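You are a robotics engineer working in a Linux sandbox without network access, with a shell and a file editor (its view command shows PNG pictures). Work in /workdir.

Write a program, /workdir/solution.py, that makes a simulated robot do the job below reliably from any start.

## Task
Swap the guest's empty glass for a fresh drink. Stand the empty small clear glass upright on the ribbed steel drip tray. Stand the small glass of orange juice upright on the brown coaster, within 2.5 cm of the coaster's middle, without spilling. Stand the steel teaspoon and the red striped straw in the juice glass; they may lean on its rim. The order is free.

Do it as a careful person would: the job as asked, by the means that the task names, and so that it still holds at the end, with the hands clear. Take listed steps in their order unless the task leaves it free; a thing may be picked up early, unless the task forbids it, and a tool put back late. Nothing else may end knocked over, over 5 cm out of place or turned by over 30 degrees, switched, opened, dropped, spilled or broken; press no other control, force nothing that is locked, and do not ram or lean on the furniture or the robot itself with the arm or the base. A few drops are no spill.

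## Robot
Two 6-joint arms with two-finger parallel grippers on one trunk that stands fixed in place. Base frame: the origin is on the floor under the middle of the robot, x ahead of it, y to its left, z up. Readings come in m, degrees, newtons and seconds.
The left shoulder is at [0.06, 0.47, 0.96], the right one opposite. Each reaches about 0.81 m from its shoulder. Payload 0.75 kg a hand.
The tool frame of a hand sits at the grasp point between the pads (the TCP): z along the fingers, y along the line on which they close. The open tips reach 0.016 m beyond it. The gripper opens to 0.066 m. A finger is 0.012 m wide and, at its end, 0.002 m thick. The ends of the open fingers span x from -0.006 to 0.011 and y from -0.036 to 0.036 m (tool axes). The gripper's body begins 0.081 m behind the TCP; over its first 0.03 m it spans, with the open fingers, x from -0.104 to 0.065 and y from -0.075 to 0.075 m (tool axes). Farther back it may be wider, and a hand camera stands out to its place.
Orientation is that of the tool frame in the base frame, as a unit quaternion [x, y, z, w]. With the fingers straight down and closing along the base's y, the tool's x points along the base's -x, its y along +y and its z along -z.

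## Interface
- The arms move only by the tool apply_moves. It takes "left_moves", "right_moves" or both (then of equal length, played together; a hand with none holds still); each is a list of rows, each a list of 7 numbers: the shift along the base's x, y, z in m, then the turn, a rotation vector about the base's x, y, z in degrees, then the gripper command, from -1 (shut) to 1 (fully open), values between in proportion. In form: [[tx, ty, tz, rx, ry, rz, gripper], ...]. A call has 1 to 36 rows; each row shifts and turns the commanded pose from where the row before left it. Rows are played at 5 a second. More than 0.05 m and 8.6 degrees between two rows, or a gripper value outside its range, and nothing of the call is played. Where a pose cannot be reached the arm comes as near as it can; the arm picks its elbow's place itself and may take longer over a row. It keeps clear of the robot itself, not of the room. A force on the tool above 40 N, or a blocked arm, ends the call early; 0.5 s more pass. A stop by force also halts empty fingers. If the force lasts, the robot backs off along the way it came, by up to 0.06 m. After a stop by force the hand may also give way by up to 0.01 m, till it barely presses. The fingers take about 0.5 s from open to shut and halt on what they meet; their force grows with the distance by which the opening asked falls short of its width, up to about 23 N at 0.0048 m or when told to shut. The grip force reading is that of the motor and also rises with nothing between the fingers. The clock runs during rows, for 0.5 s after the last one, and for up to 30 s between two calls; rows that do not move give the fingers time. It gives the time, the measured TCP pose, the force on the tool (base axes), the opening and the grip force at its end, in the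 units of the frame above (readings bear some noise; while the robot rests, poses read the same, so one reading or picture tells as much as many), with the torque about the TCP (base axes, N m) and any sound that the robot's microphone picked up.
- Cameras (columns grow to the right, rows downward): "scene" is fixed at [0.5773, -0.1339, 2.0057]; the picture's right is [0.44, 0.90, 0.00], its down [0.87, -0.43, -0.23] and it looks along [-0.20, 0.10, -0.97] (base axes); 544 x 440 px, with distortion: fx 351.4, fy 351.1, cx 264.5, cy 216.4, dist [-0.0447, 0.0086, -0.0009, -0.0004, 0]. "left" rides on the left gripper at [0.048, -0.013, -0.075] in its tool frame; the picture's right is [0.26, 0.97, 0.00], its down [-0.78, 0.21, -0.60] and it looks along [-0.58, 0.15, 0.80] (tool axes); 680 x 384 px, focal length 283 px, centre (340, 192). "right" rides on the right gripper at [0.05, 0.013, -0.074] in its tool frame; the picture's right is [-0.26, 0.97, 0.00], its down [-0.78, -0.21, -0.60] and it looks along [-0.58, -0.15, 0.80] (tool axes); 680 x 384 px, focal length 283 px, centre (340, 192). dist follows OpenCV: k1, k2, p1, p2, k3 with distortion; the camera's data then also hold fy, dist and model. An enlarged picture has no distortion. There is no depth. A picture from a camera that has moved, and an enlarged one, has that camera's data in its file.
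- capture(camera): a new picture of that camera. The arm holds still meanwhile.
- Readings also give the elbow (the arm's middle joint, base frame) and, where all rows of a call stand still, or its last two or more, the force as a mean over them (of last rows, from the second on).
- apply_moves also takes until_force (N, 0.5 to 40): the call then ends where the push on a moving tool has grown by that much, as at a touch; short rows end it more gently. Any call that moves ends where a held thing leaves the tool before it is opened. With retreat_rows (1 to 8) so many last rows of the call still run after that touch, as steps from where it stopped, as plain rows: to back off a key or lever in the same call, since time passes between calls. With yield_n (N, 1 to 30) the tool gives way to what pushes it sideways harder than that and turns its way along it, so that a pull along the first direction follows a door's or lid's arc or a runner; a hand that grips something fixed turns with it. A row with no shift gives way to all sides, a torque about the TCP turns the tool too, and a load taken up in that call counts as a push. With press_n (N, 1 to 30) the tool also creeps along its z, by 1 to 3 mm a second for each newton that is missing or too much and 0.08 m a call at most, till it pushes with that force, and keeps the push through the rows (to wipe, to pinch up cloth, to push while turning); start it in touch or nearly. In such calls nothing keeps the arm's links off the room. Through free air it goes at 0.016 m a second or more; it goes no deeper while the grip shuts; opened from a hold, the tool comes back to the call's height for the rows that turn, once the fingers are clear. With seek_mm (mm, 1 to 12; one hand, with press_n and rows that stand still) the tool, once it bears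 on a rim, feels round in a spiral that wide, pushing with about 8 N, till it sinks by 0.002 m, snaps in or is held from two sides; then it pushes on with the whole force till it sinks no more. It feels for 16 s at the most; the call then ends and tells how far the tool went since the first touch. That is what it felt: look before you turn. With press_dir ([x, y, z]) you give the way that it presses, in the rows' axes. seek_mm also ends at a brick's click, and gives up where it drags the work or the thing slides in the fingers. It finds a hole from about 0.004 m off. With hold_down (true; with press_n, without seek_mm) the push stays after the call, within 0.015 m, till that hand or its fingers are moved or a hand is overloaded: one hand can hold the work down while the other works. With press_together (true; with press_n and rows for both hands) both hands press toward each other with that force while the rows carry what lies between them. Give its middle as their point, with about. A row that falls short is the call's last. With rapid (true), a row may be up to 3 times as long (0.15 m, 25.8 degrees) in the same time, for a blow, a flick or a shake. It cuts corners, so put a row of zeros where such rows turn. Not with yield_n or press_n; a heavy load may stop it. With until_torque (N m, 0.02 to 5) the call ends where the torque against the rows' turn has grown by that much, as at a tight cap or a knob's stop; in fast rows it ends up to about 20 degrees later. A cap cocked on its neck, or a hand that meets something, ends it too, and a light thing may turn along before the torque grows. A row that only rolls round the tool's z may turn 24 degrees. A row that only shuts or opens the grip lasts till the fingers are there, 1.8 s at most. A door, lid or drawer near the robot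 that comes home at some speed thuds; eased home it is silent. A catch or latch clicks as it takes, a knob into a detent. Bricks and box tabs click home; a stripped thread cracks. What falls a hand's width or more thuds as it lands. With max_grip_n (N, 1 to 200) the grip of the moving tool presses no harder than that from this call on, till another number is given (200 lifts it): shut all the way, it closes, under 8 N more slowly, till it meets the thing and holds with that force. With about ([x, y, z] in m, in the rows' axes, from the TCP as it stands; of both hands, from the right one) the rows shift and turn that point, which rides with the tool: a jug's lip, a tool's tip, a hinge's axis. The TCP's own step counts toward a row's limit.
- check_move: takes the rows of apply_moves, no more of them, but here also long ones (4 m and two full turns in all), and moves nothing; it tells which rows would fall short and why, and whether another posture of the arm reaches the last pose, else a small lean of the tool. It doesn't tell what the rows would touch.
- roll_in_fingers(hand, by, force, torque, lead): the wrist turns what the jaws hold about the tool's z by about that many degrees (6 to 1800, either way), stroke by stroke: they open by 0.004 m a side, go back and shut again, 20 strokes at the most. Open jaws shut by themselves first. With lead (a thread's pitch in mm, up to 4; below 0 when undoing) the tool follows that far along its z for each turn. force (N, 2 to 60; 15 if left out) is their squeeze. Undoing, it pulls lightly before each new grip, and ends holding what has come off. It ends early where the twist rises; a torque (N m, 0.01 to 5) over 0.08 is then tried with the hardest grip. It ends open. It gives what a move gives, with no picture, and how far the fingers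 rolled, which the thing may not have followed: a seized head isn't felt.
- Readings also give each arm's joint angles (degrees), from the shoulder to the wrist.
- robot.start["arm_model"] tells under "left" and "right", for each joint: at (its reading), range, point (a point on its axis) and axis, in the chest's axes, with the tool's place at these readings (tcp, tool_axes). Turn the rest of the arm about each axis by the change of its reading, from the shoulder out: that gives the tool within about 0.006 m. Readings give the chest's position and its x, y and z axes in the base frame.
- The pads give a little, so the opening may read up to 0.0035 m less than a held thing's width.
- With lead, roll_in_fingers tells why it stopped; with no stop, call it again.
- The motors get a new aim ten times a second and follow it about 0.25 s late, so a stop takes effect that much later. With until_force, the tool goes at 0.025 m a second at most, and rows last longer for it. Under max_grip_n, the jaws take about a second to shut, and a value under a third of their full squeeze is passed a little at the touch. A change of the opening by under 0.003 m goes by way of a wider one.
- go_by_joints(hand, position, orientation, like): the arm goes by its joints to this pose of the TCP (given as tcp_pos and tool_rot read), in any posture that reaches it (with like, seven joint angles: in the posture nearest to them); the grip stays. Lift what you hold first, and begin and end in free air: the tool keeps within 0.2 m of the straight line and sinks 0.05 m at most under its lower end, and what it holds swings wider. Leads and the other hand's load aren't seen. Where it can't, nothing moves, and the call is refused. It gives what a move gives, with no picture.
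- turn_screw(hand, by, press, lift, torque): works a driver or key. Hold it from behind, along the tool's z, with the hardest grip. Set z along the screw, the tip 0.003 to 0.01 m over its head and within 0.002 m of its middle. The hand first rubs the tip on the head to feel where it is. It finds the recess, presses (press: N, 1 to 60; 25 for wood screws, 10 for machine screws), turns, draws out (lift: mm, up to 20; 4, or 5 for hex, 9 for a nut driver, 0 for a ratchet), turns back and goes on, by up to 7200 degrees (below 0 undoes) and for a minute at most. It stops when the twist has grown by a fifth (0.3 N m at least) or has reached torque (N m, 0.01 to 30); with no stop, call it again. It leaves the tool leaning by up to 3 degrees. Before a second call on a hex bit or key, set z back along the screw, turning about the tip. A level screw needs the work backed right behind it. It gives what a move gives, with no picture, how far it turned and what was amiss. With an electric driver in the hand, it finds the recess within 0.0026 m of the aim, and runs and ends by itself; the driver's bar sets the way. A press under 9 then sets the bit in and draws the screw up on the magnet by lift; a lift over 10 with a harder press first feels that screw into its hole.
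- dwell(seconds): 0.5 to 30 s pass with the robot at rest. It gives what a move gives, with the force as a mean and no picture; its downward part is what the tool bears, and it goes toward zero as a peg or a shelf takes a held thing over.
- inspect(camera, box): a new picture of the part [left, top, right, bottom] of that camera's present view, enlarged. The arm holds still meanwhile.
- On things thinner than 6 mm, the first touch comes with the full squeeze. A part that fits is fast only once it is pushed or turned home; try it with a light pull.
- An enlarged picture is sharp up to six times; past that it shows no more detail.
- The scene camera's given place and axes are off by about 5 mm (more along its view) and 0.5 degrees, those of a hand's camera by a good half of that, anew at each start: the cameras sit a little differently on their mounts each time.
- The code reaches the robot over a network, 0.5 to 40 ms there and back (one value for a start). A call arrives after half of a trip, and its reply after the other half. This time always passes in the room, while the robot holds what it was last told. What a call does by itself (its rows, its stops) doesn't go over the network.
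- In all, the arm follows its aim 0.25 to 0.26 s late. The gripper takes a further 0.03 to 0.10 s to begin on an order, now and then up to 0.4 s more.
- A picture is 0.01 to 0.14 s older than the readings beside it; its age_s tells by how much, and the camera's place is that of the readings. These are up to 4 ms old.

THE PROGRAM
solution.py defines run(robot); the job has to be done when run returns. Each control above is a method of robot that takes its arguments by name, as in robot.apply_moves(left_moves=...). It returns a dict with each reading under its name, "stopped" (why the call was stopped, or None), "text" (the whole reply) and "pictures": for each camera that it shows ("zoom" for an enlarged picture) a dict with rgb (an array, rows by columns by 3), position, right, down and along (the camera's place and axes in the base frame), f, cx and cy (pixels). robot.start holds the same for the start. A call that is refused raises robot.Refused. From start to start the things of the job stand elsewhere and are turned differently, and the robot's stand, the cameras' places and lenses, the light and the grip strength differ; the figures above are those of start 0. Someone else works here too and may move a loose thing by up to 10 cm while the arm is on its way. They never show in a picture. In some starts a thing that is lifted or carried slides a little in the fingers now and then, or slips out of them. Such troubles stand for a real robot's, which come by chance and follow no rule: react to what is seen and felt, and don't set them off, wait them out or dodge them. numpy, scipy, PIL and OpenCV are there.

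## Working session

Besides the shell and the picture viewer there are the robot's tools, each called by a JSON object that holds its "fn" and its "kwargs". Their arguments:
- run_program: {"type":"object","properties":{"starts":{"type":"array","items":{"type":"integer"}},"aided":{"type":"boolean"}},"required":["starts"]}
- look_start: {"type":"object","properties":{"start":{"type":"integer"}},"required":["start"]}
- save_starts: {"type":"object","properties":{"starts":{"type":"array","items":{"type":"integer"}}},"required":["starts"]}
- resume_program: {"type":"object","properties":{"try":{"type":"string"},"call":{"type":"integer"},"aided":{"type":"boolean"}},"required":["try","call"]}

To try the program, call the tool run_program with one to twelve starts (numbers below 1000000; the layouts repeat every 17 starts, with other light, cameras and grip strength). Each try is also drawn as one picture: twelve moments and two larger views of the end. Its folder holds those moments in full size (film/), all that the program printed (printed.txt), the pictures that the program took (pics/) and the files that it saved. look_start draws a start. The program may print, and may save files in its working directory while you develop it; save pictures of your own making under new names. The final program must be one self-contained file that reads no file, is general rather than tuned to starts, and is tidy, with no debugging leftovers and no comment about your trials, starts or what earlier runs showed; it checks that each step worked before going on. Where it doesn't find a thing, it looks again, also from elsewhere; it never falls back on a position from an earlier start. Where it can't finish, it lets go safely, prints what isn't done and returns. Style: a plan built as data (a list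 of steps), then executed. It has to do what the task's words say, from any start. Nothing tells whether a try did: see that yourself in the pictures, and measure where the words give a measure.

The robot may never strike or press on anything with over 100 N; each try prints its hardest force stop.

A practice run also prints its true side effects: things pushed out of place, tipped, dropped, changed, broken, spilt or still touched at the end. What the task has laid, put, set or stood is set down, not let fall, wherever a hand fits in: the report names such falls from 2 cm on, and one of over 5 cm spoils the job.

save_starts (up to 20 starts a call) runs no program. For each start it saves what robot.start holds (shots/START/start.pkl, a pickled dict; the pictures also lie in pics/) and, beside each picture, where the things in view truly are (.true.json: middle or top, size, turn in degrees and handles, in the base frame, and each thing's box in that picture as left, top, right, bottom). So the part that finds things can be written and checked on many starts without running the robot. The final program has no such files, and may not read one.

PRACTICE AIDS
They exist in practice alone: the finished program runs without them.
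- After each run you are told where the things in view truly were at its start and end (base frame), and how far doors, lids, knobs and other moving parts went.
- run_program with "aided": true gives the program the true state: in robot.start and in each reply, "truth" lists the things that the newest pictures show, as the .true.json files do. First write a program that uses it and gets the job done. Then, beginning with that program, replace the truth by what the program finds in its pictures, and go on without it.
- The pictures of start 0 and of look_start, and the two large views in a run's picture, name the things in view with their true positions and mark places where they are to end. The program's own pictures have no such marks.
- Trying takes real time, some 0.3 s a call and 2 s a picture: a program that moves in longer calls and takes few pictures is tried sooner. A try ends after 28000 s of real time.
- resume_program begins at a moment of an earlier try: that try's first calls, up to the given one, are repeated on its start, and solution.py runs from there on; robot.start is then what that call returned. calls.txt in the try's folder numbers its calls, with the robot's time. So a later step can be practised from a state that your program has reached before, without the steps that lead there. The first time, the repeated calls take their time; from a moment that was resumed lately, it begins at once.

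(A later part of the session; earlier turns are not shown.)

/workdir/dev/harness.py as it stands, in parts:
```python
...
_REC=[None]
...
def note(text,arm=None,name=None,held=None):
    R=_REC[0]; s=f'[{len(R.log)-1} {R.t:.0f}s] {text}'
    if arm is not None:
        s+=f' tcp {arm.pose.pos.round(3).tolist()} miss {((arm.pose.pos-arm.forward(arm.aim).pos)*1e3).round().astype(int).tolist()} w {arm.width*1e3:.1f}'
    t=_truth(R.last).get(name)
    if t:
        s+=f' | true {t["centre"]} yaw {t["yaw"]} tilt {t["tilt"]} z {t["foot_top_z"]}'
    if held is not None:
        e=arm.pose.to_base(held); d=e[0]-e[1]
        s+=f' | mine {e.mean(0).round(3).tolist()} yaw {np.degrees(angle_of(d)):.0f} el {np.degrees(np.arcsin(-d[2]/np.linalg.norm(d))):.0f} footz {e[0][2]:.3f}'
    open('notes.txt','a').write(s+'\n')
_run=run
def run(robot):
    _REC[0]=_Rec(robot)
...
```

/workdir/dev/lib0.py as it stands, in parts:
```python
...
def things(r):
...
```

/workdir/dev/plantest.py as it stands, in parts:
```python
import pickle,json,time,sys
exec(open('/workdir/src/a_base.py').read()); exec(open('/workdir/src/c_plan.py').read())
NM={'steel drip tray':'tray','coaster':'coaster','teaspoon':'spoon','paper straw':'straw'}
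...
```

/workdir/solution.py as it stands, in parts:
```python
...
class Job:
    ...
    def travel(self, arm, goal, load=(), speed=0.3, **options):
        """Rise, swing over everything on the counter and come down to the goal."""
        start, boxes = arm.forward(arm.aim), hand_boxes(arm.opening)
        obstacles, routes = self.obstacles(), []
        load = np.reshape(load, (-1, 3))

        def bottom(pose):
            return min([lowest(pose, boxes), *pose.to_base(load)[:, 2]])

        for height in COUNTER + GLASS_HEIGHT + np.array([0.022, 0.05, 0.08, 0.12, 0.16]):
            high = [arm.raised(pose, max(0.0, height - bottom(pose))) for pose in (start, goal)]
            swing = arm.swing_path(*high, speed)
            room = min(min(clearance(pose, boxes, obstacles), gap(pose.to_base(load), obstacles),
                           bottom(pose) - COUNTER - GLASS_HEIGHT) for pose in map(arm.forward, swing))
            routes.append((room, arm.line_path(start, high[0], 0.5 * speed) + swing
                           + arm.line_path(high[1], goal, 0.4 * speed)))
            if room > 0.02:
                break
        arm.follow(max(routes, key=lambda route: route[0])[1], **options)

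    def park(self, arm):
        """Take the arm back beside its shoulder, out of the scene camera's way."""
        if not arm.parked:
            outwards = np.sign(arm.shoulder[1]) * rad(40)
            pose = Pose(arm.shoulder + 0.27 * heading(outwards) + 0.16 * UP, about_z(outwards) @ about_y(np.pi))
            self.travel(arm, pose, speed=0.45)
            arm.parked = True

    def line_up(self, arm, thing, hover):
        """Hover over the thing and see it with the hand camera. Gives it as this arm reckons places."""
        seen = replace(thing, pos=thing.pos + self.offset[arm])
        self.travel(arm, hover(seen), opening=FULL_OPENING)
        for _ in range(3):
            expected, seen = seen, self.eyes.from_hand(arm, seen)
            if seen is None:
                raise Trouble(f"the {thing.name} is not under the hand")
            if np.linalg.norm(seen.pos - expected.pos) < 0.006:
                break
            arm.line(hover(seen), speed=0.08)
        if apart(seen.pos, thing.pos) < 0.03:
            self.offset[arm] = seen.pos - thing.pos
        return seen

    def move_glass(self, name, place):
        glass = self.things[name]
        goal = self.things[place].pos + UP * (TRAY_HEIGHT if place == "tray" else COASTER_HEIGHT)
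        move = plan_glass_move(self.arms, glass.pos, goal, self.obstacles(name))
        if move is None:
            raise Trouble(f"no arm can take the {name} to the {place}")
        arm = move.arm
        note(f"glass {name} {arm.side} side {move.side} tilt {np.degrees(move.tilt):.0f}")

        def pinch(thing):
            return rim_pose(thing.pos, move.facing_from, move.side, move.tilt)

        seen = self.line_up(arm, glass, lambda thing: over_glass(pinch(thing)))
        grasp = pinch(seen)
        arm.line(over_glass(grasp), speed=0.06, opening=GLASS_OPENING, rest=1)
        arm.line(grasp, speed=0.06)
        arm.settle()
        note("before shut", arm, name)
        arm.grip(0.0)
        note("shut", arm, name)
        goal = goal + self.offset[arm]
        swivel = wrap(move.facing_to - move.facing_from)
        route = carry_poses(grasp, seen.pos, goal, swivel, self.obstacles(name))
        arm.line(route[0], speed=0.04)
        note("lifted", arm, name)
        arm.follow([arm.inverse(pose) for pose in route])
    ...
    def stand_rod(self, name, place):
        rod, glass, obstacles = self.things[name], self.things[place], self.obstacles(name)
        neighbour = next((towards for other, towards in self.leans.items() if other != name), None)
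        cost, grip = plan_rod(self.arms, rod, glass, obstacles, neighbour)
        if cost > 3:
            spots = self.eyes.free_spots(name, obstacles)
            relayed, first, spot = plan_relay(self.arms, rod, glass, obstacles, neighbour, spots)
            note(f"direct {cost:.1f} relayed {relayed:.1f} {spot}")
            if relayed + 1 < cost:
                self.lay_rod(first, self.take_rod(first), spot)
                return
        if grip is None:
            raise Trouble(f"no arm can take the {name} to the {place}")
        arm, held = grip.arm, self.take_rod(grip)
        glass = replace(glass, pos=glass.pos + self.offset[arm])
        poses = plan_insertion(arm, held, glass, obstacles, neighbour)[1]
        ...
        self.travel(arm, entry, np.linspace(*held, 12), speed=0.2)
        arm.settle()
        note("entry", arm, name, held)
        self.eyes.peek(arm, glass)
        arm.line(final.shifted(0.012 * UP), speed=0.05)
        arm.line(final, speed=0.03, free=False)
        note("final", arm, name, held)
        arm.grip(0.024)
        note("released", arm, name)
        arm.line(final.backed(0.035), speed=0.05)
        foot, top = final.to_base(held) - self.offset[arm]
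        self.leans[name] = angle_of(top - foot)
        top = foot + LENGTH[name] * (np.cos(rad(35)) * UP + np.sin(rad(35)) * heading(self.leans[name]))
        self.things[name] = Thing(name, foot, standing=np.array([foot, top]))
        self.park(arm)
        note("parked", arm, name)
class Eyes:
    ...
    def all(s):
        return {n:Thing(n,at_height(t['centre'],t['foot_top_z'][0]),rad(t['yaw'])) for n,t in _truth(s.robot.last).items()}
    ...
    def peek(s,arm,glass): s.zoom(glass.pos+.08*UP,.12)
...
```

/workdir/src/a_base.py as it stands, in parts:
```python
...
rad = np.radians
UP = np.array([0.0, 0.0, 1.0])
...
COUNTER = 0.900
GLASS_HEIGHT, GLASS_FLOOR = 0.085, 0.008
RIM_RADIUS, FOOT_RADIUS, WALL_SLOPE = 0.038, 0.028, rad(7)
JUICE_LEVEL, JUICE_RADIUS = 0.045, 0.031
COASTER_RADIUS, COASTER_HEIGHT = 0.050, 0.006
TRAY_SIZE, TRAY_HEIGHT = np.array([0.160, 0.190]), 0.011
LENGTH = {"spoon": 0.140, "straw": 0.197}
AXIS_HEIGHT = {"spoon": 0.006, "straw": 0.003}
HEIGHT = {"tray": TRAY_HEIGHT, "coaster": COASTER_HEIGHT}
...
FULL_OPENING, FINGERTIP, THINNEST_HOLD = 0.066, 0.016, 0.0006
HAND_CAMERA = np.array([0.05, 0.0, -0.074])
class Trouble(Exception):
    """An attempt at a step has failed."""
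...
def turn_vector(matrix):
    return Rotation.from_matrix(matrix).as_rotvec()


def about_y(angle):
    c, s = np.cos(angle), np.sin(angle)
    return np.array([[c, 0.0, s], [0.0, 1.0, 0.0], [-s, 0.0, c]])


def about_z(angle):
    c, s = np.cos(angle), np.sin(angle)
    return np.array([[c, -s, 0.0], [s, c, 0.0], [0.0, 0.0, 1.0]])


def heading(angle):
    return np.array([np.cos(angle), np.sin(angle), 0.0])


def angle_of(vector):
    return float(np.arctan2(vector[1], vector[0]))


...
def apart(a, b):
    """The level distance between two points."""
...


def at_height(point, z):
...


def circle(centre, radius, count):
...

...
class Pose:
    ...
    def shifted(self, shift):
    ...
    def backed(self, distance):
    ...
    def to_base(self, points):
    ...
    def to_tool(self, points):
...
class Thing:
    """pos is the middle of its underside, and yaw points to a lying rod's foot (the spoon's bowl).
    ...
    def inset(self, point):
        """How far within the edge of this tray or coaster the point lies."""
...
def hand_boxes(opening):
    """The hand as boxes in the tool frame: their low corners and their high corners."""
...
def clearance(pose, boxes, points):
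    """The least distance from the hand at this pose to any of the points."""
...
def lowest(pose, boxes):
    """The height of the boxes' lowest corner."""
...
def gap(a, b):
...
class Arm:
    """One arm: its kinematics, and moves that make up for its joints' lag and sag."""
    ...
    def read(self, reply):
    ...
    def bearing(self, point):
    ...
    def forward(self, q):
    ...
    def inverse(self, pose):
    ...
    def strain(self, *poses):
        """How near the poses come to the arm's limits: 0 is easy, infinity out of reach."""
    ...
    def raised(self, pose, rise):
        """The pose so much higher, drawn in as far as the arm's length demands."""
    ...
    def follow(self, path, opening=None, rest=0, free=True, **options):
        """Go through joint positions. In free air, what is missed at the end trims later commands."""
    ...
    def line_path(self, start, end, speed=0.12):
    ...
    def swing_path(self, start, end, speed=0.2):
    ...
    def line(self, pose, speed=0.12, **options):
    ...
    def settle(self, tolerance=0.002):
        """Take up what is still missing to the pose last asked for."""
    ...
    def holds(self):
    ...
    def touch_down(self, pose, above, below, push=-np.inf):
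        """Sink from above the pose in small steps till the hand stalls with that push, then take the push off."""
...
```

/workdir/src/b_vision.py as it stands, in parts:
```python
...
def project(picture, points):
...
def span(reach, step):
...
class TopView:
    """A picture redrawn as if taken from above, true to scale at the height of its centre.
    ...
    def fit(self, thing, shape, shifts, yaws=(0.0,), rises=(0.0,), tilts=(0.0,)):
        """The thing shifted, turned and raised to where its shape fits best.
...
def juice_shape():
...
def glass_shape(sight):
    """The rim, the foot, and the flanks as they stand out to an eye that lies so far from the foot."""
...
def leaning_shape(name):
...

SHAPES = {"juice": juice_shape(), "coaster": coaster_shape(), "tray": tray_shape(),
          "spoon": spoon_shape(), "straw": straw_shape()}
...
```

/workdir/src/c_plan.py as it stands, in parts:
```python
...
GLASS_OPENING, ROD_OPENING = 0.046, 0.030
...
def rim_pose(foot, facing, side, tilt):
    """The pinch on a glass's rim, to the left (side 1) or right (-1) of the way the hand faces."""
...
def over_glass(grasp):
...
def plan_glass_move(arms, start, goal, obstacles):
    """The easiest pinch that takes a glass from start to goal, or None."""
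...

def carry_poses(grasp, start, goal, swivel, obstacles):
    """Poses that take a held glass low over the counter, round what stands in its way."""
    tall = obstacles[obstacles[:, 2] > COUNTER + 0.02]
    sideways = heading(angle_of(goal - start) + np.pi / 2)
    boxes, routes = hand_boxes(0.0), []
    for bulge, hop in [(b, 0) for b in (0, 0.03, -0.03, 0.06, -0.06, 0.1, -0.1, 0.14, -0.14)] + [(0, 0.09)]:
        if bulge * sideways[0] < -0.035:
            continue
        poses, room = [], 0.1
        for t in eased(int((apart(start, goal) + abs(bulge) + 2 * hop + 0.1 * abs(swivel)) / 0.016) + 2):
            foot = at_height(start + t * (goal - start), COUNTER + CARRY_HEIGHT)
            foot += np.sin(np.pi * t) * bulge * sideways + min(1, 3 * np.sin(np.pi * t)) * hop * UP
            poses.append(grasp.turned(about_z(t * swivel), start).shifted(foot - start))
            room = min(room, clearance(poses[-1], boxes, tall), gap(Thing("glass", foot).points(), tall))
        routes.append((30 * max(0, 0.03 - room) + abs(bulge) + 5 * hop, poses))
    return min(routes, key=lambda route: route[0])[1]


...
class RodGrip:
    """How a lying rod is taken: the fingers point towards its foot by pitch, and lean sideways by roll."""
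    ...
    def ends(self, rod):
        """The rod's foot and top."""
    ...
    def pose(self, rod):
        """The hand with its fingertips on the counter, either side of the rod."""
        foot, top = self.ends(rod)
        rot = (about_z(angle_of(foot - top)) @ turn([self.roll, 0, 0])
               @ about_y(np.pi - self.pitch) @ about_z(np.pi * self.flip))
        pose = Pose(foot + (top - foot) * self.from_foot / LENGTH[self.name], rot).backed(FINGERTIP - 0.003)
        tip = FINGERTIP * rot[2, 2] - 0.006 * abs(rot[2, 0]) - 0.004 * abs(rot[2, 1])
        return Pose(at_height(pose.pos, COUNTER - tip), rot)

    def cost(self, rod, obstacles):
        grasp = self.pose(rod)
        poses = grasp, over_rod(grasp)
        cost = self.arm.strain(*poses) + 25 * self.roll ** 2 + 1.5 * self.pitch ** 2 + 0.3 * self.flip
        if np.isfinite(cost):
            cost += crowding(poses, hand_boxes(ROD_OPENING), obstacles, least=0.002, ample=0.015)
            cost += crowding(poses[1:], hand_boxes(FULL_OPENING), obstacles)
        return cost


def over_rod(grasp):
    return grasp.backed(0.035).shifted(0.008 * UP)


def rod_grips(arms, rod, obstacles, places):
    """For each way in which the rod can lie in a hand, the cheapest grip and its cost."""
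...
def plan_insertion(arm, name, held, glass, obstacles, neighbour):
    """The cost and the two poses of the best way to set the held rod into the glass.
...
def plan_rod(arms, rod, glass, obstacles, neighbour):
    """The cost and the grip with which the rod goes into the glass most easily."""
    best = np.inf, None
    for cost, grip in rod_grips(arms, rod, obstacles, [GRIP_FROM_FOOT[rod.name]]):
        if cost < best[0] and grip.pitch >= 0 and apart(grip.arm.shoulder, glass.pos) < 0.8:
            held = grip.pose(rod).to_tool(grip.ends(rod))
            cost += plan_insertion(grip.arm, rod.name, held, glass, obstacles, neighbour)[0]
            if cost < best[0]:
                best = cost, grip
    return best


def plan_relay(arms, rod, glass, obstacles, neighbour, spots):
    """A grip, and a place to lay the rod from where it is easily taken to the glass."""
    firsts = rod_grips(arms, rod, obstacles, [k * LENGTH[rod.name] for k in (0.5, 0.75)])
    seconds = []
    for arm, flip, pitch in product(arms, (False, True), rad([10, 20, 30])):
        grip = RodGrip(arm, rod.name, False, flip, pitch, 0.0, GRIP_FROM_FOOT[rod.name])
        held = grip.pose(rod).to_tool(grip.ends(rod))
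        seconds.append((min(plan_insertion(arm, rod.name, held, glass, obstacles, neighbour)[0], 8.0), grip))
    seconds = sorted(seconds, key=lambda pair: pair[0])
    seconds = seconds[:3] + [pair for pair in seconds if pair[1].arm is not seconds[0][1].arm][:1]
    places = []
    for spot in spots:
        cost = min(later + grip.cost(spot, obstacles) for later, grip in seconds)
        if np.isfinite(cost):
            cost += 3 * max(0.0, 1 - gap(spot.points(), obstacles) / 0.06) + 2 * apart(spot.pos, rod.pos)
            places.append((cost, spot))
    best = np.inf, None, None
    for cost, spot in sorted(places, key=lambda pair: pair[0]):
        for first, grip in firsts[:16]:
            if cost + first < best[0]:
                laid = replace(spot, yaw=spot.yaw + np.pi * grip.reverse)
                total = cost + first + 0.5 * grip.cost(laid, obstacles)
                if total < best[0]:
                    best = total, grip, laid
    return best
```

```bash
cd /workdir && python3 - <<'E'
s=open('src/b_vision.py').read()
a=s.index('SHAPES = {')
s=s[:a]+'''SHAPES = {"juice": juice_shape, "coaster": coaster_shape, "tray": tray_shape, "spoon": spoon_shape, "straw": straw_shape}
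SYMMETRY = {"spoon": rad(360), "straw": rad(180), "tray": rad(180)}
LEVEL = {"tray": TRAY_HEIGHT, "coaster": COASTER_HEIGHT, "juice": JUICE_LEVEL, "empty": GLASS_HEIGHT, **AXIS_HEIGHT}
EXTENT = {"tray": 0.13, "coaster": 0.06, "juice": 0.06, "empty": 0.07, "straw": 0.12, "spoon": 0.09}
LEAST_SCORE = {"tray": 0.55, "coaster": 0.55, "juice": 0.45, "empty": 0.36, "straw": 0.6, "spoon": 0.48}
LEAST_BY_HAND = {"juice": 0.3, "empty": 0.28, "straw": 0.4, "spoon": 0.3}
LEAST_LEANING = {"straw": 0.38, "spoon": 0.6}
LEAST_ON_RIBS = 0.25


def locate(view, thing, shape, reach, turning=np.pi, rises=(0.0,), tilts=(0.0,)):
    """The thing where its shape fits the view best, within so much of its place and its yaw."""
    if not thing.standing:
        turning = min(turning, SYMMETRY.get(thing.name, 0.0) / 2)
    rough = view.fit(thing, shape, span(reach, 0.002 if reach < 0.1 else 0.003), span(turning, rad(4)), rises, tilts)
    rough = replace(rough, pos=at_height(rough.pos, thing.pos[2]))
    return view.fit(rough, shape, span(0.004, 0.001), span(min(turning, rad(3)), rad(1)), rises, tilts)


class Eyes:
    """Takes enlarged pictures, and finds things in them."""

    def __init__(self, robot, arms):
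        self.robot = robot
        self.first_pose = {arm.side: arm.pose for arm in arms}

    def enlarge(self, camera, points):
        """A picture of the part of the camera's view that would have shown the points at the start."""
        whole = self.robot.start["pictures"][camera]
        size = np.array(whole["rgb"].shape[1::-1])
        pixels = project(whole, points).clip(0, size)
        low, high = pixels.min(axis=0), pixels.max(axis=0)
        half = size / 2 * max(((high - low) / size).max(), 1 / 8)
        middle = np.clip((low + high) / 2, half, size - half)
        box = [round(value) for value in np.r_[middle - half, middle + half]]
        return self.robot.inspect(camera=camera, box=box)["pictures"]["zoom"]

    def scene(self, centre, radius):
        return self.enlarge("scene", circle(centre, radius, 12))

    def hand(self, arm, points):
        return self.enlarge(arm.side, self.first_pose[arm.side].to_base(arm.pose.to_tool(points)))

    @staticmethod
    def fingers(arm):
        low, high = hand_boxes(arm.width)
        return [arm.pose.to_base(np.array(list(product(*zip(a, b))))) for a, b in zip(low[4:], high[4:])]

    @staticmethod
    def spot(picture, thing, reach, hidden=(), ribs=None):
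        """The thing's best place within reach of where it is supposed, turned any way."""
        view = TopView(picture, thing.pos + LEVEL[thing.name] * UP, reach + EXTENT[thing.name],
                       0.0007 if reach < 0.1 else 0.001, hidden, ribs)
        shape = SHAPES[thing.name]() if thing.name in SHAPES else glass_shape(view.eye - thing.pos)
        return locate(view, thing, shape, reach)

    @staticmethod
    def leaning(picture, name, glass):
        """The rod as it leans in the glass, or None."""
        view = TopView(picture, glass.pos + JUICE_LEVEL * UP, 0.17, 0.0008)
        glass = locate(view, glass, juice_shape(), 0.03)
        rod = locate(view, Thing(name, glass.pos, standing=True), leaning_shape(name), 0.008)
        return rod if rod.score > LEAST_LEANING[name] else None

    def glass_by_hand(self, arm, glass, reach, hidden=()):
        rim = glass.pos + GLASS_HEIGHT * UP
        picture = self.hand(arm, np.vstack([circle(rim, RIM_RADIUS + 0.6 * reach, 12), circle(glass.pos, 0.04, 12)]))
        view = TopView(picture, rim, reach + 0.08, 0.0006, [*self.fingers(arm), *hidden])
        return locate(view, glass, glass_shape(view.eye - glass.pos), reach, rises=span(0.008, 0.004))

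    def rod_by_hand(self, arm, rod, reach):
        picture = self.hand(arm, np.vstack([circle(end, 0.03, 8) for end in rod.points()]))
        view = TopView(picture, at_height(arm.pose.pos, rod.pos[2] + LEVEL[rod.name]),
                       apart(arm.pose.pos, rod.pos) + EXTENT[rod.name] + reach, 0.0008, self.fingers(arm))
        return locate(view, rod, SHAPES[rod.name](), reach, turning=rad(12), tilts=span(rad(6), rad(2)))
'''
open('src/b_vision.py','w').write(s)

s=open('src/c_plan.py').read()
s=s.replace('''    def cost(self, rod, obstacles):
        grasp = self.pose(rod)
        poses = grasp, over_rod(grasp)
        cost = self.arm.strain(*poses) + 25 * self.roll ** 2 + 1.5 * self.pitch ** 2 + 0.3 * self.flip
''','''    def hover(self, rod):
        """The hand over the rod, far enough along it for the hand camera to see both its ends."""
        pose = self.pose(rod).backed(0.035).shifted(0.008 * UP)
        eye, sight, way = pose.to_base(HAND_CAMERA), pose.rot @ about_y(rad(-11)) @ UP, heading(angle_of(pose.rot[:, 0]))
        seen_from = eye + sight * (rod.pos[2] - eye[2]) / sight[2]
        return pose.shifted(max(0.0, ((self.ends(rod) - seen_from) @ way).max()) * way)

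    def cost(self, rod, obstacles):
        poses = self.pose(rod), self.hover(rod)
        cost = self.arm.strain(*poses) + 50 * self.roll ** 2 + 1.5 * self.pitch ** 2 + 0.5 * self.flip
''')
s=s.replace('''def over_rod(grasp):
    return grasp.backed(0.035).shifted(0.008 * UP)


''','')
s=s.replace("return Pose(at_height(pose.pos, COUNTER - tip), rot)","return Pose(at_height(pose.pos, rod.pos[2] - tip), rot)")
s=s.replace("if cost < best[0] and grip.pitch >= 0 and apart(","if cost < best[0] and grip.pitch >= 0 and not grip.flip and apart(")
s=s.replace('''    for arm, flip, pitch in product(arms, (False, True), rad([10, 20, 30])):
        grip = RodGrip(arm, rod.name, False, flip, pitch,''','''    for arm, pitch in product(arms, rad([10, 20, 30])):
        grip = RodGrip(arm, rod.name, False, False, pitch,''')
s=s.replace('''    seconds = sorted(seconds, key=lambda pair: pair[0])
    seconds = seconds[:3] + [pair for pair in seconds if pair[1].arm is not seconds[0][1].arm][:1]
''','')
s=s.replace("[k * LENGTH[rod.name] for k in (0.5, 0.75)]","[k * LENGTH[rod.name] for k in (0.55, 0.68)]")
open('src/c_plan.py','w').write(s)
E
cat > src/d_job.py <<'E'
# ---------------------------------------------------------------- the job

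NAMES = ("tray", "coaster", "juice", "empty", "straw", "spoon")
TILES = [np.array([x, y, COUNTER]) for x in (0.44, 0.64) for y in np.linspace(-0.5, 0.5, 6)]
TILE_REACH = 0.11


class Job:
    """What is known about the things, and what the arms do with them."""

    def __init__(self, robot):
        self.arms = [Arm(robot, "left"), Arm(robot, "right")]
        self.eyes = Eyes(robot, self.arms)
        self.things = {}
        self.lost = set(NAMES)
        self.not_there = []
        self.footprint = np.zeros((0, 2))
        self.offset = {arm: np.zeros(3) for arm in self.arms}
        self.put_back = {}
        self.relays = []

    # ------------------------------------------------------------ knowing

    def obstacles(self, *but):
        points = [thing.points() for name, thing in self.things.items() if name not in but]
        return np.vstack(points + [np.array([[5.0, 0.0, 1.0]])])

    def base_of(self, thing):
        """The name of the tray or the coaster that the thing is on, or None."""
        bases = [name for name in HEIGHT if name in self.things and thing.name not in HEIGHT]
        return next((name for name in bases if self.things[name].inset(thing.pos) > 0), None)

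    def grounded(self, thing):
        return replace(thing, pos=at_height(thing.pos, COUNTER + HEIGHT.get(self.base_of(thing), 0.0)))

    def trust(self, thing):
        """Falls each time that a hand has looked for the thing in vain at this place."""
        return 0.7 ** sum(other.name == thing.name and apart(other.pos, thing.pos) < 0.02 for other in self.not_there)

    def spot(self, picture, thing, reach, hidden=()):
        """The thing's best place in the picture, with a score that is 1 where it is just good enough."""
        on_ribs = thing.name == "empty" and self.base_of(thing) == "tray"
        look_alikes = {"spoon": ("straw", "juice", "empty", "coaster"), "empty": ("juice",)}.get(thing.name, ())
        hidden = [*hidden, *(self.things[name].points() for name in look_alikes if name not in self.lost)]
        seen = self.eyes.spot(picture, thing, reach, hidden, self.things["tray"].yaw + np.pi / 2 if on_ribs else None)
        return replace(self.grounded(seen), score=seen.score / (LEAST_ON_RIBS if on_ribs else LEAST_SCORE[thing.name]))

    def close_up(self, thing, reach=0.03):
        picture = self.eyes.scene(thing.pos + 0.5 * LEVEL[thing.name] * UP, EXTENT[thing.name] + reach)
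        return self.spot(picture, thing, reach)

    def search(self, name, tiles):
        """The likeliest place of the thing on the whole counter."""
        guesses = [self.spot(picture, Thing(name, centre), TILE_REACH) for centre, picture in zip(TILES, tiles)]
        guesses.sort(key=lambda guess: -guess.score * self.trust(guess))
        guesses = guesses[:1] + [guess for guess in guesses[1:4] if apart(guess.pos, guesses[0].pos) > 0.03
                                 and guess.score > 0.7 * guesses[0].score]
        if name == "empty":
            guesses += [self.grounded(Thing(name, self.things[base].pos)) for base in HEIGHT if base in self.things]
        return max(map(self.close_up, guesses), key=lambda seen: seen.score * self.trust(seen))

    def look(self):
        """See every thing afresh: first where it was, and failing that all over the counter."""
        tiles = None
        for name in NAMES:
            known = self.things.get(name)
            if known and known.standing:
                seen = self.eyes.leaning(self.eyes.scene(self.things["juice"].pos + GLASS_HEIGHT * UP, 0.13),
                                         name, self.things["juice"])
            else:
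                seen = known and self.close_up(known)
                seen = seen if seen and seen.score * self.trust(seen) > 1.05 else None
            if seen is None:
                tiles = tiles or [self.eyes.scene(centre, 0.2) for centre in TILES]
                seen = self.search(name, tiles)
                seen = seen if seen.score > 1 else None
            note(f"look {seen}", None, name)
            if seen:
                self.things[name] = seen
                self.lost.discard(name)
                if name in HEIGHT or (name in LENGTH and not seen.standing):
                    self.footprint = np.vstack([self.footprint, seen.points()[:, :2]])
            elif not (known and known.standing and known.score):
                self.lost.add(name)

    def need(self, name):
        """The thing. If the scene camera does not show it, the hand cameras look for it along the counter."""
        if name not in self.lost:
            return self.things[name]
        guesses = []
        for arm in self.arms:
            for y in np.sign(arm.shoulder[1]) * np.array([0.1, 0.3, 0.5]):
                facing = about_z(arm.bearing(np.array([0.4, y])) / 2)
                self.travel(arm, Pose(np.array([0.38, y, COUNTER + 0.19]), facing @ about_y(np.pi)))
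                centre = at_height(arm.pose.to_base(np.array([-0.15, 0, 0])), COUNTER)
                picture = self.eyes.hand(arm, circle(centre, 0.22, 12))
                guesses.append(self.spot(picture, Thing(name, centre), 0.16, self.eyes.fingers(arm)))
            self.park(arm)
        best = max(guesses, key=lambda guess: guess.score * self.trust(guess))
        note(f"sweep {best}", None, name)
        if best.score < 0.9:
            raise Trouble(f"the {name} is nowhere to be seen")
        self.things[name] = best
        self.lost.discard(name)
        return best

    def free_spots(self, name):
        """Places on the counter, amid or beyond the things, where this one could be put down for a while."""
        counter = Delaunay(np.vstack([self.footprint, self.footprint + [0.15, 0]]))
        obstacles, yaws = self.obstacles(name), rad(np.arange(-90, 91, 22.5)) if name in LENGTH else [0.0]
        spots = [Thing(name, np.array([x, y, COUNTER]), yaw)
                 for x, y, yaw in product(np.arange(0.445, 0.63, 0.035), np.arange(-0.35, 0.3, 0.035), yaws)]
        return [spot for spot in spots if (counter.find_simplex(spot.points()[:, :2] + [0.015, 0]) >= 0).all()
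                and gap(spot.points(), obstacles) > 0.025]

    def stands_on(self, name, place):
        if self.lost & {name, place}:
            return False
        margin = FOOT_RADIUS + 0.01 if place == "tray" else COASTER_RADIUS - 0.017
        if any(thing.standing for thing in self.things.values()):
            margin -= 0.006
        return self.things[place].inset(self.things[name].pos) > margin

    def stands_in(self, name, place):
        return not self.lost & {name, place} and self.things[name].standing

    # ------------------------------------------------------------ moving

    def travel(self, arm, goal, load=(), speed=0.3, **options):
        """Rise, swing over everything on the counter and come down to the goal."""
        start, boxes = arm.forward(arm.aim), hand_boxes(arm.opening)
        obstacles, routes = self.obstacles(), []
        load = np.reshape(load, (-1, 3))

        def bottom(pose):
            return min([lowest(pose, boxes), *pose.to_base(load)[:, 2]])

        for height in COUNTER + GLASS_HEIGHT + np.array([0.022, 0.05, 0.08, 0.12, 0.16]):
            high = [arm.raised(pose, max(0.0, height - bottom(pose))) for pose in (start, goal)]
            swing = arm.swing_path(*high, speed)
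            room = min(min(clearance(pose, boxes, obstacles), gap(pose.to_base(load), obstacles),
                           bottom(pose) - COUNTER - GLASS_HEIGHT) for pose in map(arm.forward, swing))
            routes.append((room, arm.line_path(start, high[0], 0.5 * speed) + swing
                           + arm.line_path(high[1], goal, 0.4 * speed)))
            if room > 0.02:
                break
        arm.follow(max(routes, key=lambda route: route[0])[1], **options)

    def park(self, arm):
        """Take the arm back beside its shoulder, out of the scene camera's way."""
        if not arm.parked:
            outwards = np.sign(arm.shoulder[1]) * rad(40)
            pose = Pose(arm.shoulder + 0.27 * heading(outwards) + 0.16 * UP, about_z(outwards) @ about_y(np.pi))
            self.travel(arm, pose, speed=0.45)
            arm.parked = True

    def clear_hands(self):
        """Put down whatever is held, let go and draw both arms back."""
        for arm, _ in product(self.arms, range(3)):
            with suppress(Trouble):
                put_back = self.put_back.pop(arm, None)
                if arm.holds() and put_back:
                    put_back()
                if arm.opening == 0:
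                    arm.grip(ROD_OPENING)
                self.park(arm)

    def line_up(self, arm, thing, hover, by_hand):
        """Hover over the thing and see it with the hand camera. Gives it as this arm reckons places."""
        seen = replace(thing, pos=thing.pos + self.offset[arm])
        self.travel(arm, hover(seen), opening=FULL_OPENING)
        for reach in (0.04, 0.02, 0.02):
            expected, seen = seen, by_hand(arm, replace(seen, pos=at_height(seen.pos, thing.pos[2])), reach)
            note(f"hand {seen}", arm, thing.name)
            if seen.score < LEAST_BY_HAND[thing.name] * self.trust(thing):
                self.not_there.append(thing)
                raise Trouble(f"the {thing.name} is not under the hand")
            if apart(seen.pos, thing.pos + self.offset[arm]) > 0.04 * (2 - self.trust(thing)):
                self.not_there.append(thing)
                raise Trouble(f"the {thing.name} has moved")
            if apart(seen.pos, expected.pos) < 0.008:
                break
            arm.line(hover(seen), speed=0.08)
        if apart(seen.pos, thing.pos) < 0.025:
            self.offset[arm] = (seen.pos - thing.pos) * [1, 1, 0]
        return seen

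    # ------------------------------------------------------------ the glasses

    def stand_glass(self, name, place):
        glass = self.need(name)
        goal = self.need(place).pos + HEIGHT[place] * UP
        riders = [rod for rod in LENGTH if name == "juice" and self.stands_in(rod, name)]
        obstacles = self.obstacles(name)
        if gap(Thing(name, goal).points(), self.obstacles(name, place, *riders)) < 0.01:
            raise Trouble(f"the {place} is not free")
        move = plan_glass_move(self.arms, glass.pos, goal, obstacles)
        if move is None:
            for spot in sorted(self.free_spots(name), key=lambda spot: abs(spot.pos[1]) + spot.pos[0])[:12]:
                move = (plan_glass_move(self.arms, spot.pos, goal, obstacles)
                        and plan_glass_move(self.arms, glass.pos, spot.pos, obstacles))
                if move:
                    goal = spot.pos
                    break
            else:
                raise Trouble(f"no arm can take the {name} to the {place}")
        arm = move.arm
        note(f"glass {name} {arm.side} side {move.side} tilt {np.degrees(move.tilt):.0f}")

        def pinch(foot, facing=move.facing_from):
            return rim_pose(foot, facing, move.side, move.tilt)

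        seen = self.line_up(arm, glass, lambda thing: over_glass(pinch(thing.pos)), self.eyes.glass_by_hand)
        grasp = pinch(seen.pos)
        arm.line(over_glass(grasp), speed=0.06, opening=GLASS_OPENING, rest=1)
        arm.line(grasp, speed=0.06)
        arm.settle()
        note("before shut", arm, name)
        arm.grip(0.0)
        note("shut", arm, name)
        if not 0.0015 < arm.width < 0.009:
            self.not_there.append(glass)
            raise Trouble(f"the fingers missed the {name}")
        foot, obstacles = grasp.to_tool(seen.pos), self.obstacles(name, *riders)
        self.put_back[arm] = lambda: self.carry_glass(arm, foot, grasp, obstacles)
        self.carry_glass(arm, foot, pinch(goal + seen.pos - glass.pos, move.facing_to), obstacles, name)
        self.things[name] = replace(glass, pos=goal)
        self.park(arm)

    def carry_glass(self, arm, foot, final, obstacles, name=None):
        """Take the held glass, whose foot lies so in the tool frame, to the final pose and leave it there."""
        route = carry_poses(arm.forward(arm.aim), final, foot, obstacles)
        arm.line(route[0], speed=0.04)
        note("lifted", arm, name)
        arm.follow([arm.inverse(pose) for pose in route])
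        note("carried", arm, name)
        if not arm.holds():
            raise Trouble("the glass has slipped")
        arm.touch_down(final, above=0.012, below=0.02)
        note(f"down nominal z {final.pos[2]:.3f}", arm, name)
        arm.grip(0.04)
        note("open", arm, name)
        arm.line(over_glass(final), speed=0.06, free=False)

    # ------------------------------------------------------------ the spoon and the straw

    def take_rod(self, grip, rod):
        """Pick the rod up. Gives its foot and its top in the tool frame."""
        arm = grip.arm
        note(f"rod {grip.name} {arm.side} flip {grip.flip} pitch {np.degrees(grip.pitch):.0f} roll {np.degrees(grip.roll):.0f} from {grip.from_foot:.3f}")
        seen = self.line_up(arm, rod, grip.hover, self.eyes.rod_by_hand)
        grasp = grip.pose(seen)
        arm.line(grasp.shifted(0.03 * UP), speed=0.08, opening=ROD_OPENING)
        arm.touch_down(grasp, above=0.008, below=0.03, push=9)
        note(f"touched nominal z {grasp.pos[2]:.4f}", arm, grip.name)
        arm.grip(0.0)
        note("shut", arm, grip.name)
        held = Pose(at_height(arm.pose.pos, grasp.pos[2]), arm.pose.rot).to_tool(grip.ends(seen)) * [1, 0, 1]
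        self.put_back[arm] = lambda: self.lay_rod(grip, held, rod)
        arm.line(grasp.shifted(0.03 * UP), speed=0.05, free=False)
        note("lifted", arm, grip.name, held)
        if not arm.holds():
            self.not_there.append(rod)
            raise Trouble(f"the fingers missed the {rod.name}")
        peek(self, arm, held, rod.name)
        return held

    def lay_rod(self, grip, held, spot):
        arm = grip.arm
        pose = grip.pose(replace(spot, pos=spot.pos + self.offset[arm]))
        self.things.pop(spot.name, None)
        self.travel(arm, pose.shifted(0.03 * UP), np.linspace(*held, 12))
        self.things[spot.name] = spot
        arm.touch_down(pose, above=0.008, below=0.012)
        arm.grip(ROD_OPENING)
        note("laid", arm, grip.name)
        arm.line(pose.shifted(0.035 * UP), speed=0.08, free=False)
        self.park(arm)

    def stand_rod(self, name, place):
        glass, rod = self.need(place), self.need(name)
        obstacles = self.obstacles(name, self.base_of(rod))
        neighbour = next((thing.yaw for thing in self.things.values() if thing.standing), None)
        cost, grip = plan_rod(self.arms, rod, glass, obstacles, neighbour)
        if cost > 3 and (grip is None or self.relays.count(name) < 2):
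            relayed, first, spot = plan_relay(self.arms, rod, glass, obstacles, neighbour, self.free_spots(name))
            note(f"direct {cost:.1f} relayed {relayed:.1f} {spot}")
            if relayed + 1 < cost:
                self.lay_rod(first, self.take_rod(first, rod), spot)
                self.relays.append(name)
                return
        if grip is None:
            raise Trouble(f"no arm can take the {name} to the {place}")
        self.insert(grip.arm, name, self.take_rod(grip, rod), glass, neighbour)

    def insert(self, arm, name, held, glass, neighbour):
        """Bring the held rod's foot over the glass, line it up by the hand camera and lower it in."""
        del self.things[name]
        self.lost.add(name)
        seen = replace(glass, pos=glass.pos + self.offset[arm])
        poses = plan_insertion(arm, name, held, seen, self.obstacles(), neighbour)[1]
        if poses is None:
            raise Trouble(f"the {name} cannot be turned into the glass")
        self.travel(arm, poses[0], np.linspace(*held, 12), speed=0.2)
        for reach in (0.04, 0.02):
            arm.settle()
            note("entry", arm, name, held)
            expected, seen = seen, self.eyes.glass_by_hand(arm, replace(seen, pos=at_height(seen.pos, glass.pos[2])), reach)
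            note(f"hand {seen}", arm, glass.name)
            if seen.score < LEAST_BY_HAND[glass.name]:
                seen = expected
                break
            poses = [pose.shifted(seen.pos - expected.pos) for pose in poses]
            arm.line(poses[0], speed=0.05)
            if apart(seen.pos, expected.pos) < 0.008:
                break
        if not arm.holds():
            raise Trouble(f"the {name} has slipped")
        final = poses[1]
        note("aimed", arm, name, held)
        peek(self, arm, held, name)
        del self.put_back[arm]
        arm.line(final.shifted(0.012 * UP), speed=0.05)
        foot, top = final.to_base(held)
        self.things[name] = Thing(name, glass.pos, angle_of(top - foot), standing=True)
        arm.line(final, speed=0.03, free=False)
        note("final", arm, name, held)
        arm.grip(0.024)
        note("released", arm, name)
        arm.line(final.backed(0.035), speed=0.05)
        self.park(arm)
        note("parked", arm, name)


# ---------------------------------------------------------------- the plan

@dataclass(frozen=True)
class Step:
    text: str
    thing: str
    place: str
    do: callable
    holds: callable


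PLAN = [
    Step("stand the empty glass on the drip tray", "empty", "tray", Job.stand_glass, Job.stands_on),
    Step("stand the juice on the coaster", "juice", "coaster", Job.stand_glass, Job.stands_on),
    Step("stand the teaspoon in the juice", "spoon", "juice", Job.stand_rod, Job.stands_in),
    Step("stand the straw in the juice", "straw", "juice", Job.stand_rod, Job.stands_in),
]
ATTEMPTS = 8


def run(robot):
    job, attempts = Job(robot), dict.fromkeys(PLAN, 0)
    while True:
        job.clear_hands()
        job.look()
        open_steps = [step for step in PLAN if not step.holds(job, step.thing, step.place)]
        step = next((step for step in open_steps if attempts[step] < ATTEMPTS), None)
        if step is None:
            break
        attempts[step] += 1
        try:
            step.do(job, step.thing, step.place)
        except Trouble as trouble:
            print(f"{step.text}: {trouble}")
            note(f"TROUBLE {trouble}", None, step.thing)
    print("\n".join(f"not done: {step.text}" for step in open_steps) or "all done")
E
python3 - <<'E'
s=open('/workdir/src/c_plan.py').read()
s=s.replace('''def carry_poses(grasp, start, goal, swivel, obstacles):
    """Poses that take a held glass low over the counter, round what stands in its way."""
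''','''def carry_poses(grasp, final, held_foot, obstacles):
    """Poses that take a held glass low over the counter, round what stands in its way."""
    start, goal = grasp.to_base(held_foot), final.to_base(held_foot)
    swivel = turn_vector(final.rot @ grasp.rot.T)[2]
''')
open('/workdir/src/c_plan.py','w').write(s)
s=open('/workdir/dev/harness.py').read()
s=s.replace("_run=run\n","""def peek(job,arm,held,name):
    job.eyes.hand(arm,np.vstack([circle(p,.03,8) for p in arm.pose.to_base(np.linspace(*held,5))]+[arm.pose.to_base(held[0])-.06*UP]))
    note('peek',arm,name,held); _REC[0].log[-1][1]['_peek']=(name,held,arm.side)
_run=run
""")
s=s.replace("s=f'[{len(R.log)-1} {R.t:.0f}s] {text}'","import re; text=re.sub(r'np.float64|array|name=|standing=False, |, tilt=0.0','',re.sub(r'(\\.\\d{3})\\d+',r'\\1',text)); s=f'[{len(R.log)-1} {R.t:.0f}s] {text}'")
open('/workdir/dev/harness.py','w').write(s)
E
cat > build.sh <<'E'
#!/bin/bash
cd /workdir; cat src/a_base.py src/b_vision.py src/c_plan.py src/d_job.py $1 dev/harness.py > solution.py; python3 -c "import solution"
E
chmod +x build.sh; ./build.sh; python3 -m pyflakes solution.py 2>/dev/null | head
```

```text
(no output)
```

```bash
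cd /workdir && python3 - <<'E'
s=open('src/d_job.py').read()
s=s.replace('''        self.carry_glass(arm, foot, pinch(goal + seen.pos - glass.pos, move.facing_to), obstacles, name)
''','''        final = pinch(goal + at_height(self.offset[arm], seen.pos[2] - glass.pos[2]), move.facing_to)
        self.carry_glass(arm, foot, final, obstacles, name)
''')
open('src/d_job.py','w').write(s)
E
./build.sh
```

```text
(no output)
```

{"fn": "run_program", "kwargs": {"starts": [29,30,31], "aided": true}}

```text
start 29: the program ran to its end; ended at 247 s after 219 calls; force stops 1, the hardest at 40 N; side effects: none; picture: runs/008_start29/film.png
truly, at the start (base frame, m): small glass middle [0.375, 0.14, 0.949], turned -90.0 degrees; steel drip tray middle [0.519, 0.295, 0.905], turned 84.0 degrees; small glass middle [0.498, -0.028, 0.943], turned -159.0 degrees; coaster middle [0.375, 0.14, 0.903], turned -90.0 degrees; teaspoon middle [0.528, -0.139, 0.907], turned 163.0 degrees; small glass top [0.498, -0.028, 0.908], turned -159.0 degrees; paper straw middle [0.53, -0.272, 0.903], turned -144.0 degrees
truly, at the end (base frame, m): small glass middle [0.517, 0.304, 0.954], turned -62.0 degrees; steel drip tray middle [0.519, 0.295, 0.905], turned 84.0 degrees; small glass middle [0.37, 0.135, 0.949], turned 177.0 degrees; coaster middle [0.376, 0.139, 0.903], turned -90.0 degrees; teaspoon middle [0.353, 0.13, 0.972], turned 25.0 degrees; small glass top [0.37, 0.135, 0.914], turned 177.0 degrees; paper straw middle [0.342, 0.142, 0.998], turned 162.0 degrees
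stand the teaspoon in the juice: the fingers missed the spoon
all done

start 30: the program ran to its end; ended at 180 s after 194 calls; force stops 0; side effects: none; picture: runs/008_start30/film.png
truly, at the start (base frame, m): small glass middle [0.46, -0.045, 0.949], turned -90.0 degrees; steel drip tray middle [0.459, 0.134, 0.905], turned -174.0 degrees; small glass middle [0.558, -0.133, 0.943], turned -99.0 degrees; coaster middle [0.46, -0.045, 0.903], turned -90.0 degrees; teaspoon middle [0.487, -0.323, 0.907], turned 10.0 degrees; small glass top [0.558, -0.133, 0.908], turned -99.0 degrees; paper straw middle [0.588, -0.468, 0.903], turned 17.0 degrees
truly, at the end (base frame, m): small glass middle [0.465, 0.135, 0.954], turned -93.0 degrees; steel drip tray middle [0.459, 0.134, 0.905], turned -174.0 degrees; small glass middle [0.452, -0.04, 0.949], turned -97.0 degrees; coaster middle [0.461, -0.045, 0.903], turned -90.0 degrees; teaspoon middle [0.461, -0.022, 0.972], turned -144.0 degrees; small glass top [0.452, -0.04, 0.914], turned -97.0 degrees; paper straw middle [0.441, -0.012, 0.997], turned -70.0 degrees
stand the empty glass on the drip tray: no arm can take the empty to the tray
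stand the empty glass on the drip tray: no arm can take the empty to the tray
stand the empty glass on the drip tray: no arm can take the empty to the tray
stand the empty glass on the drip tray: no arm can take the empty to the tray
stand the empty glass on the drip tray: no arm can take the empty to the tray
stand the empty glass on the drip tray: no arm can take the empty to the tray
stand the empty glass on the drip tray: no arm can take the empty to the tray
not done: stand the empty glass on the drip tray

start 31: the program crashed; ended at 108 s after 110 calls; force stops 0; side effects: none; picture: runs/008_start31/film.png
truly, at the start (base frame, m): small glass middle [0.41, -0.03, 0.949], turned -90.0 degrees; steel drip tray middle [0.519, 0.247, 0.905], turned -135.0 degrees; small glass middle [0.515, -0.129, 0.943], turned -145.0 degrees; coaster middle [0.41, -0.03, 0.903], turned -90.0 degrees; teaspoon middle [0.472, -0.323, 0.907], turned 7.0 degrees; small glass top [0.515, -0.129, 0.908], turned -145.0 degrees; paper straw middle [0.585, -0.411, 0.903], turned 6.0 degrees
truly, at the end (base frame, m): small glass middle [0.508, 0.236, 0.954], turned -66.0 degrees; steel drip tray middle [0.519, 0.247, 0.905], turned -135.0 degrees; small glass middle [0.408, -0.027, 0.949], turned -129.0 degrees; coaster middle [0.411, -0.03, 0.903], turned -90.0 degrees; teaspoon middle [0.472, -0.323, 0.907], turned 7.0 degrees; small glass top [0.408, -0.027, 0.914], turned -129.0 degrees; paper straw middle [0.585, -0.411, 0.903], turned 6.0 degrees
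Traceback (most recent call last):
  File "solution.py", line 1215, in run
    try: _run(_REC[0])
         ~~~~^^^^^^^^^
  File "solution.py", line 1173, in run
    step.do(job, step.thing, step.place)
    ~~~~~~~^^^^^^^^^^^^^^^^^^^^^^^^^^^^^
  File "solution.py", line 1088, in stand_rod
    glass, rod = self.need(place), self.need(name)
                                   ~~~~~~~~~^^^^^^
  File "solution.py", line 899, in need
    facing = about_z(arm.bearing(np.array([0.4, y])) / 2)
                     ~~~~~~~~~~~^^^^^^^^^^^^^^^^^^^^
  File "solution.py", line 226, in bearing
    return angle_of(point - self.shoulder)
                    ~~~~~~^~~~~~~~~~~~~~~
ValueError: operands could not be broadcast together with shapes (2,) (3,)
```

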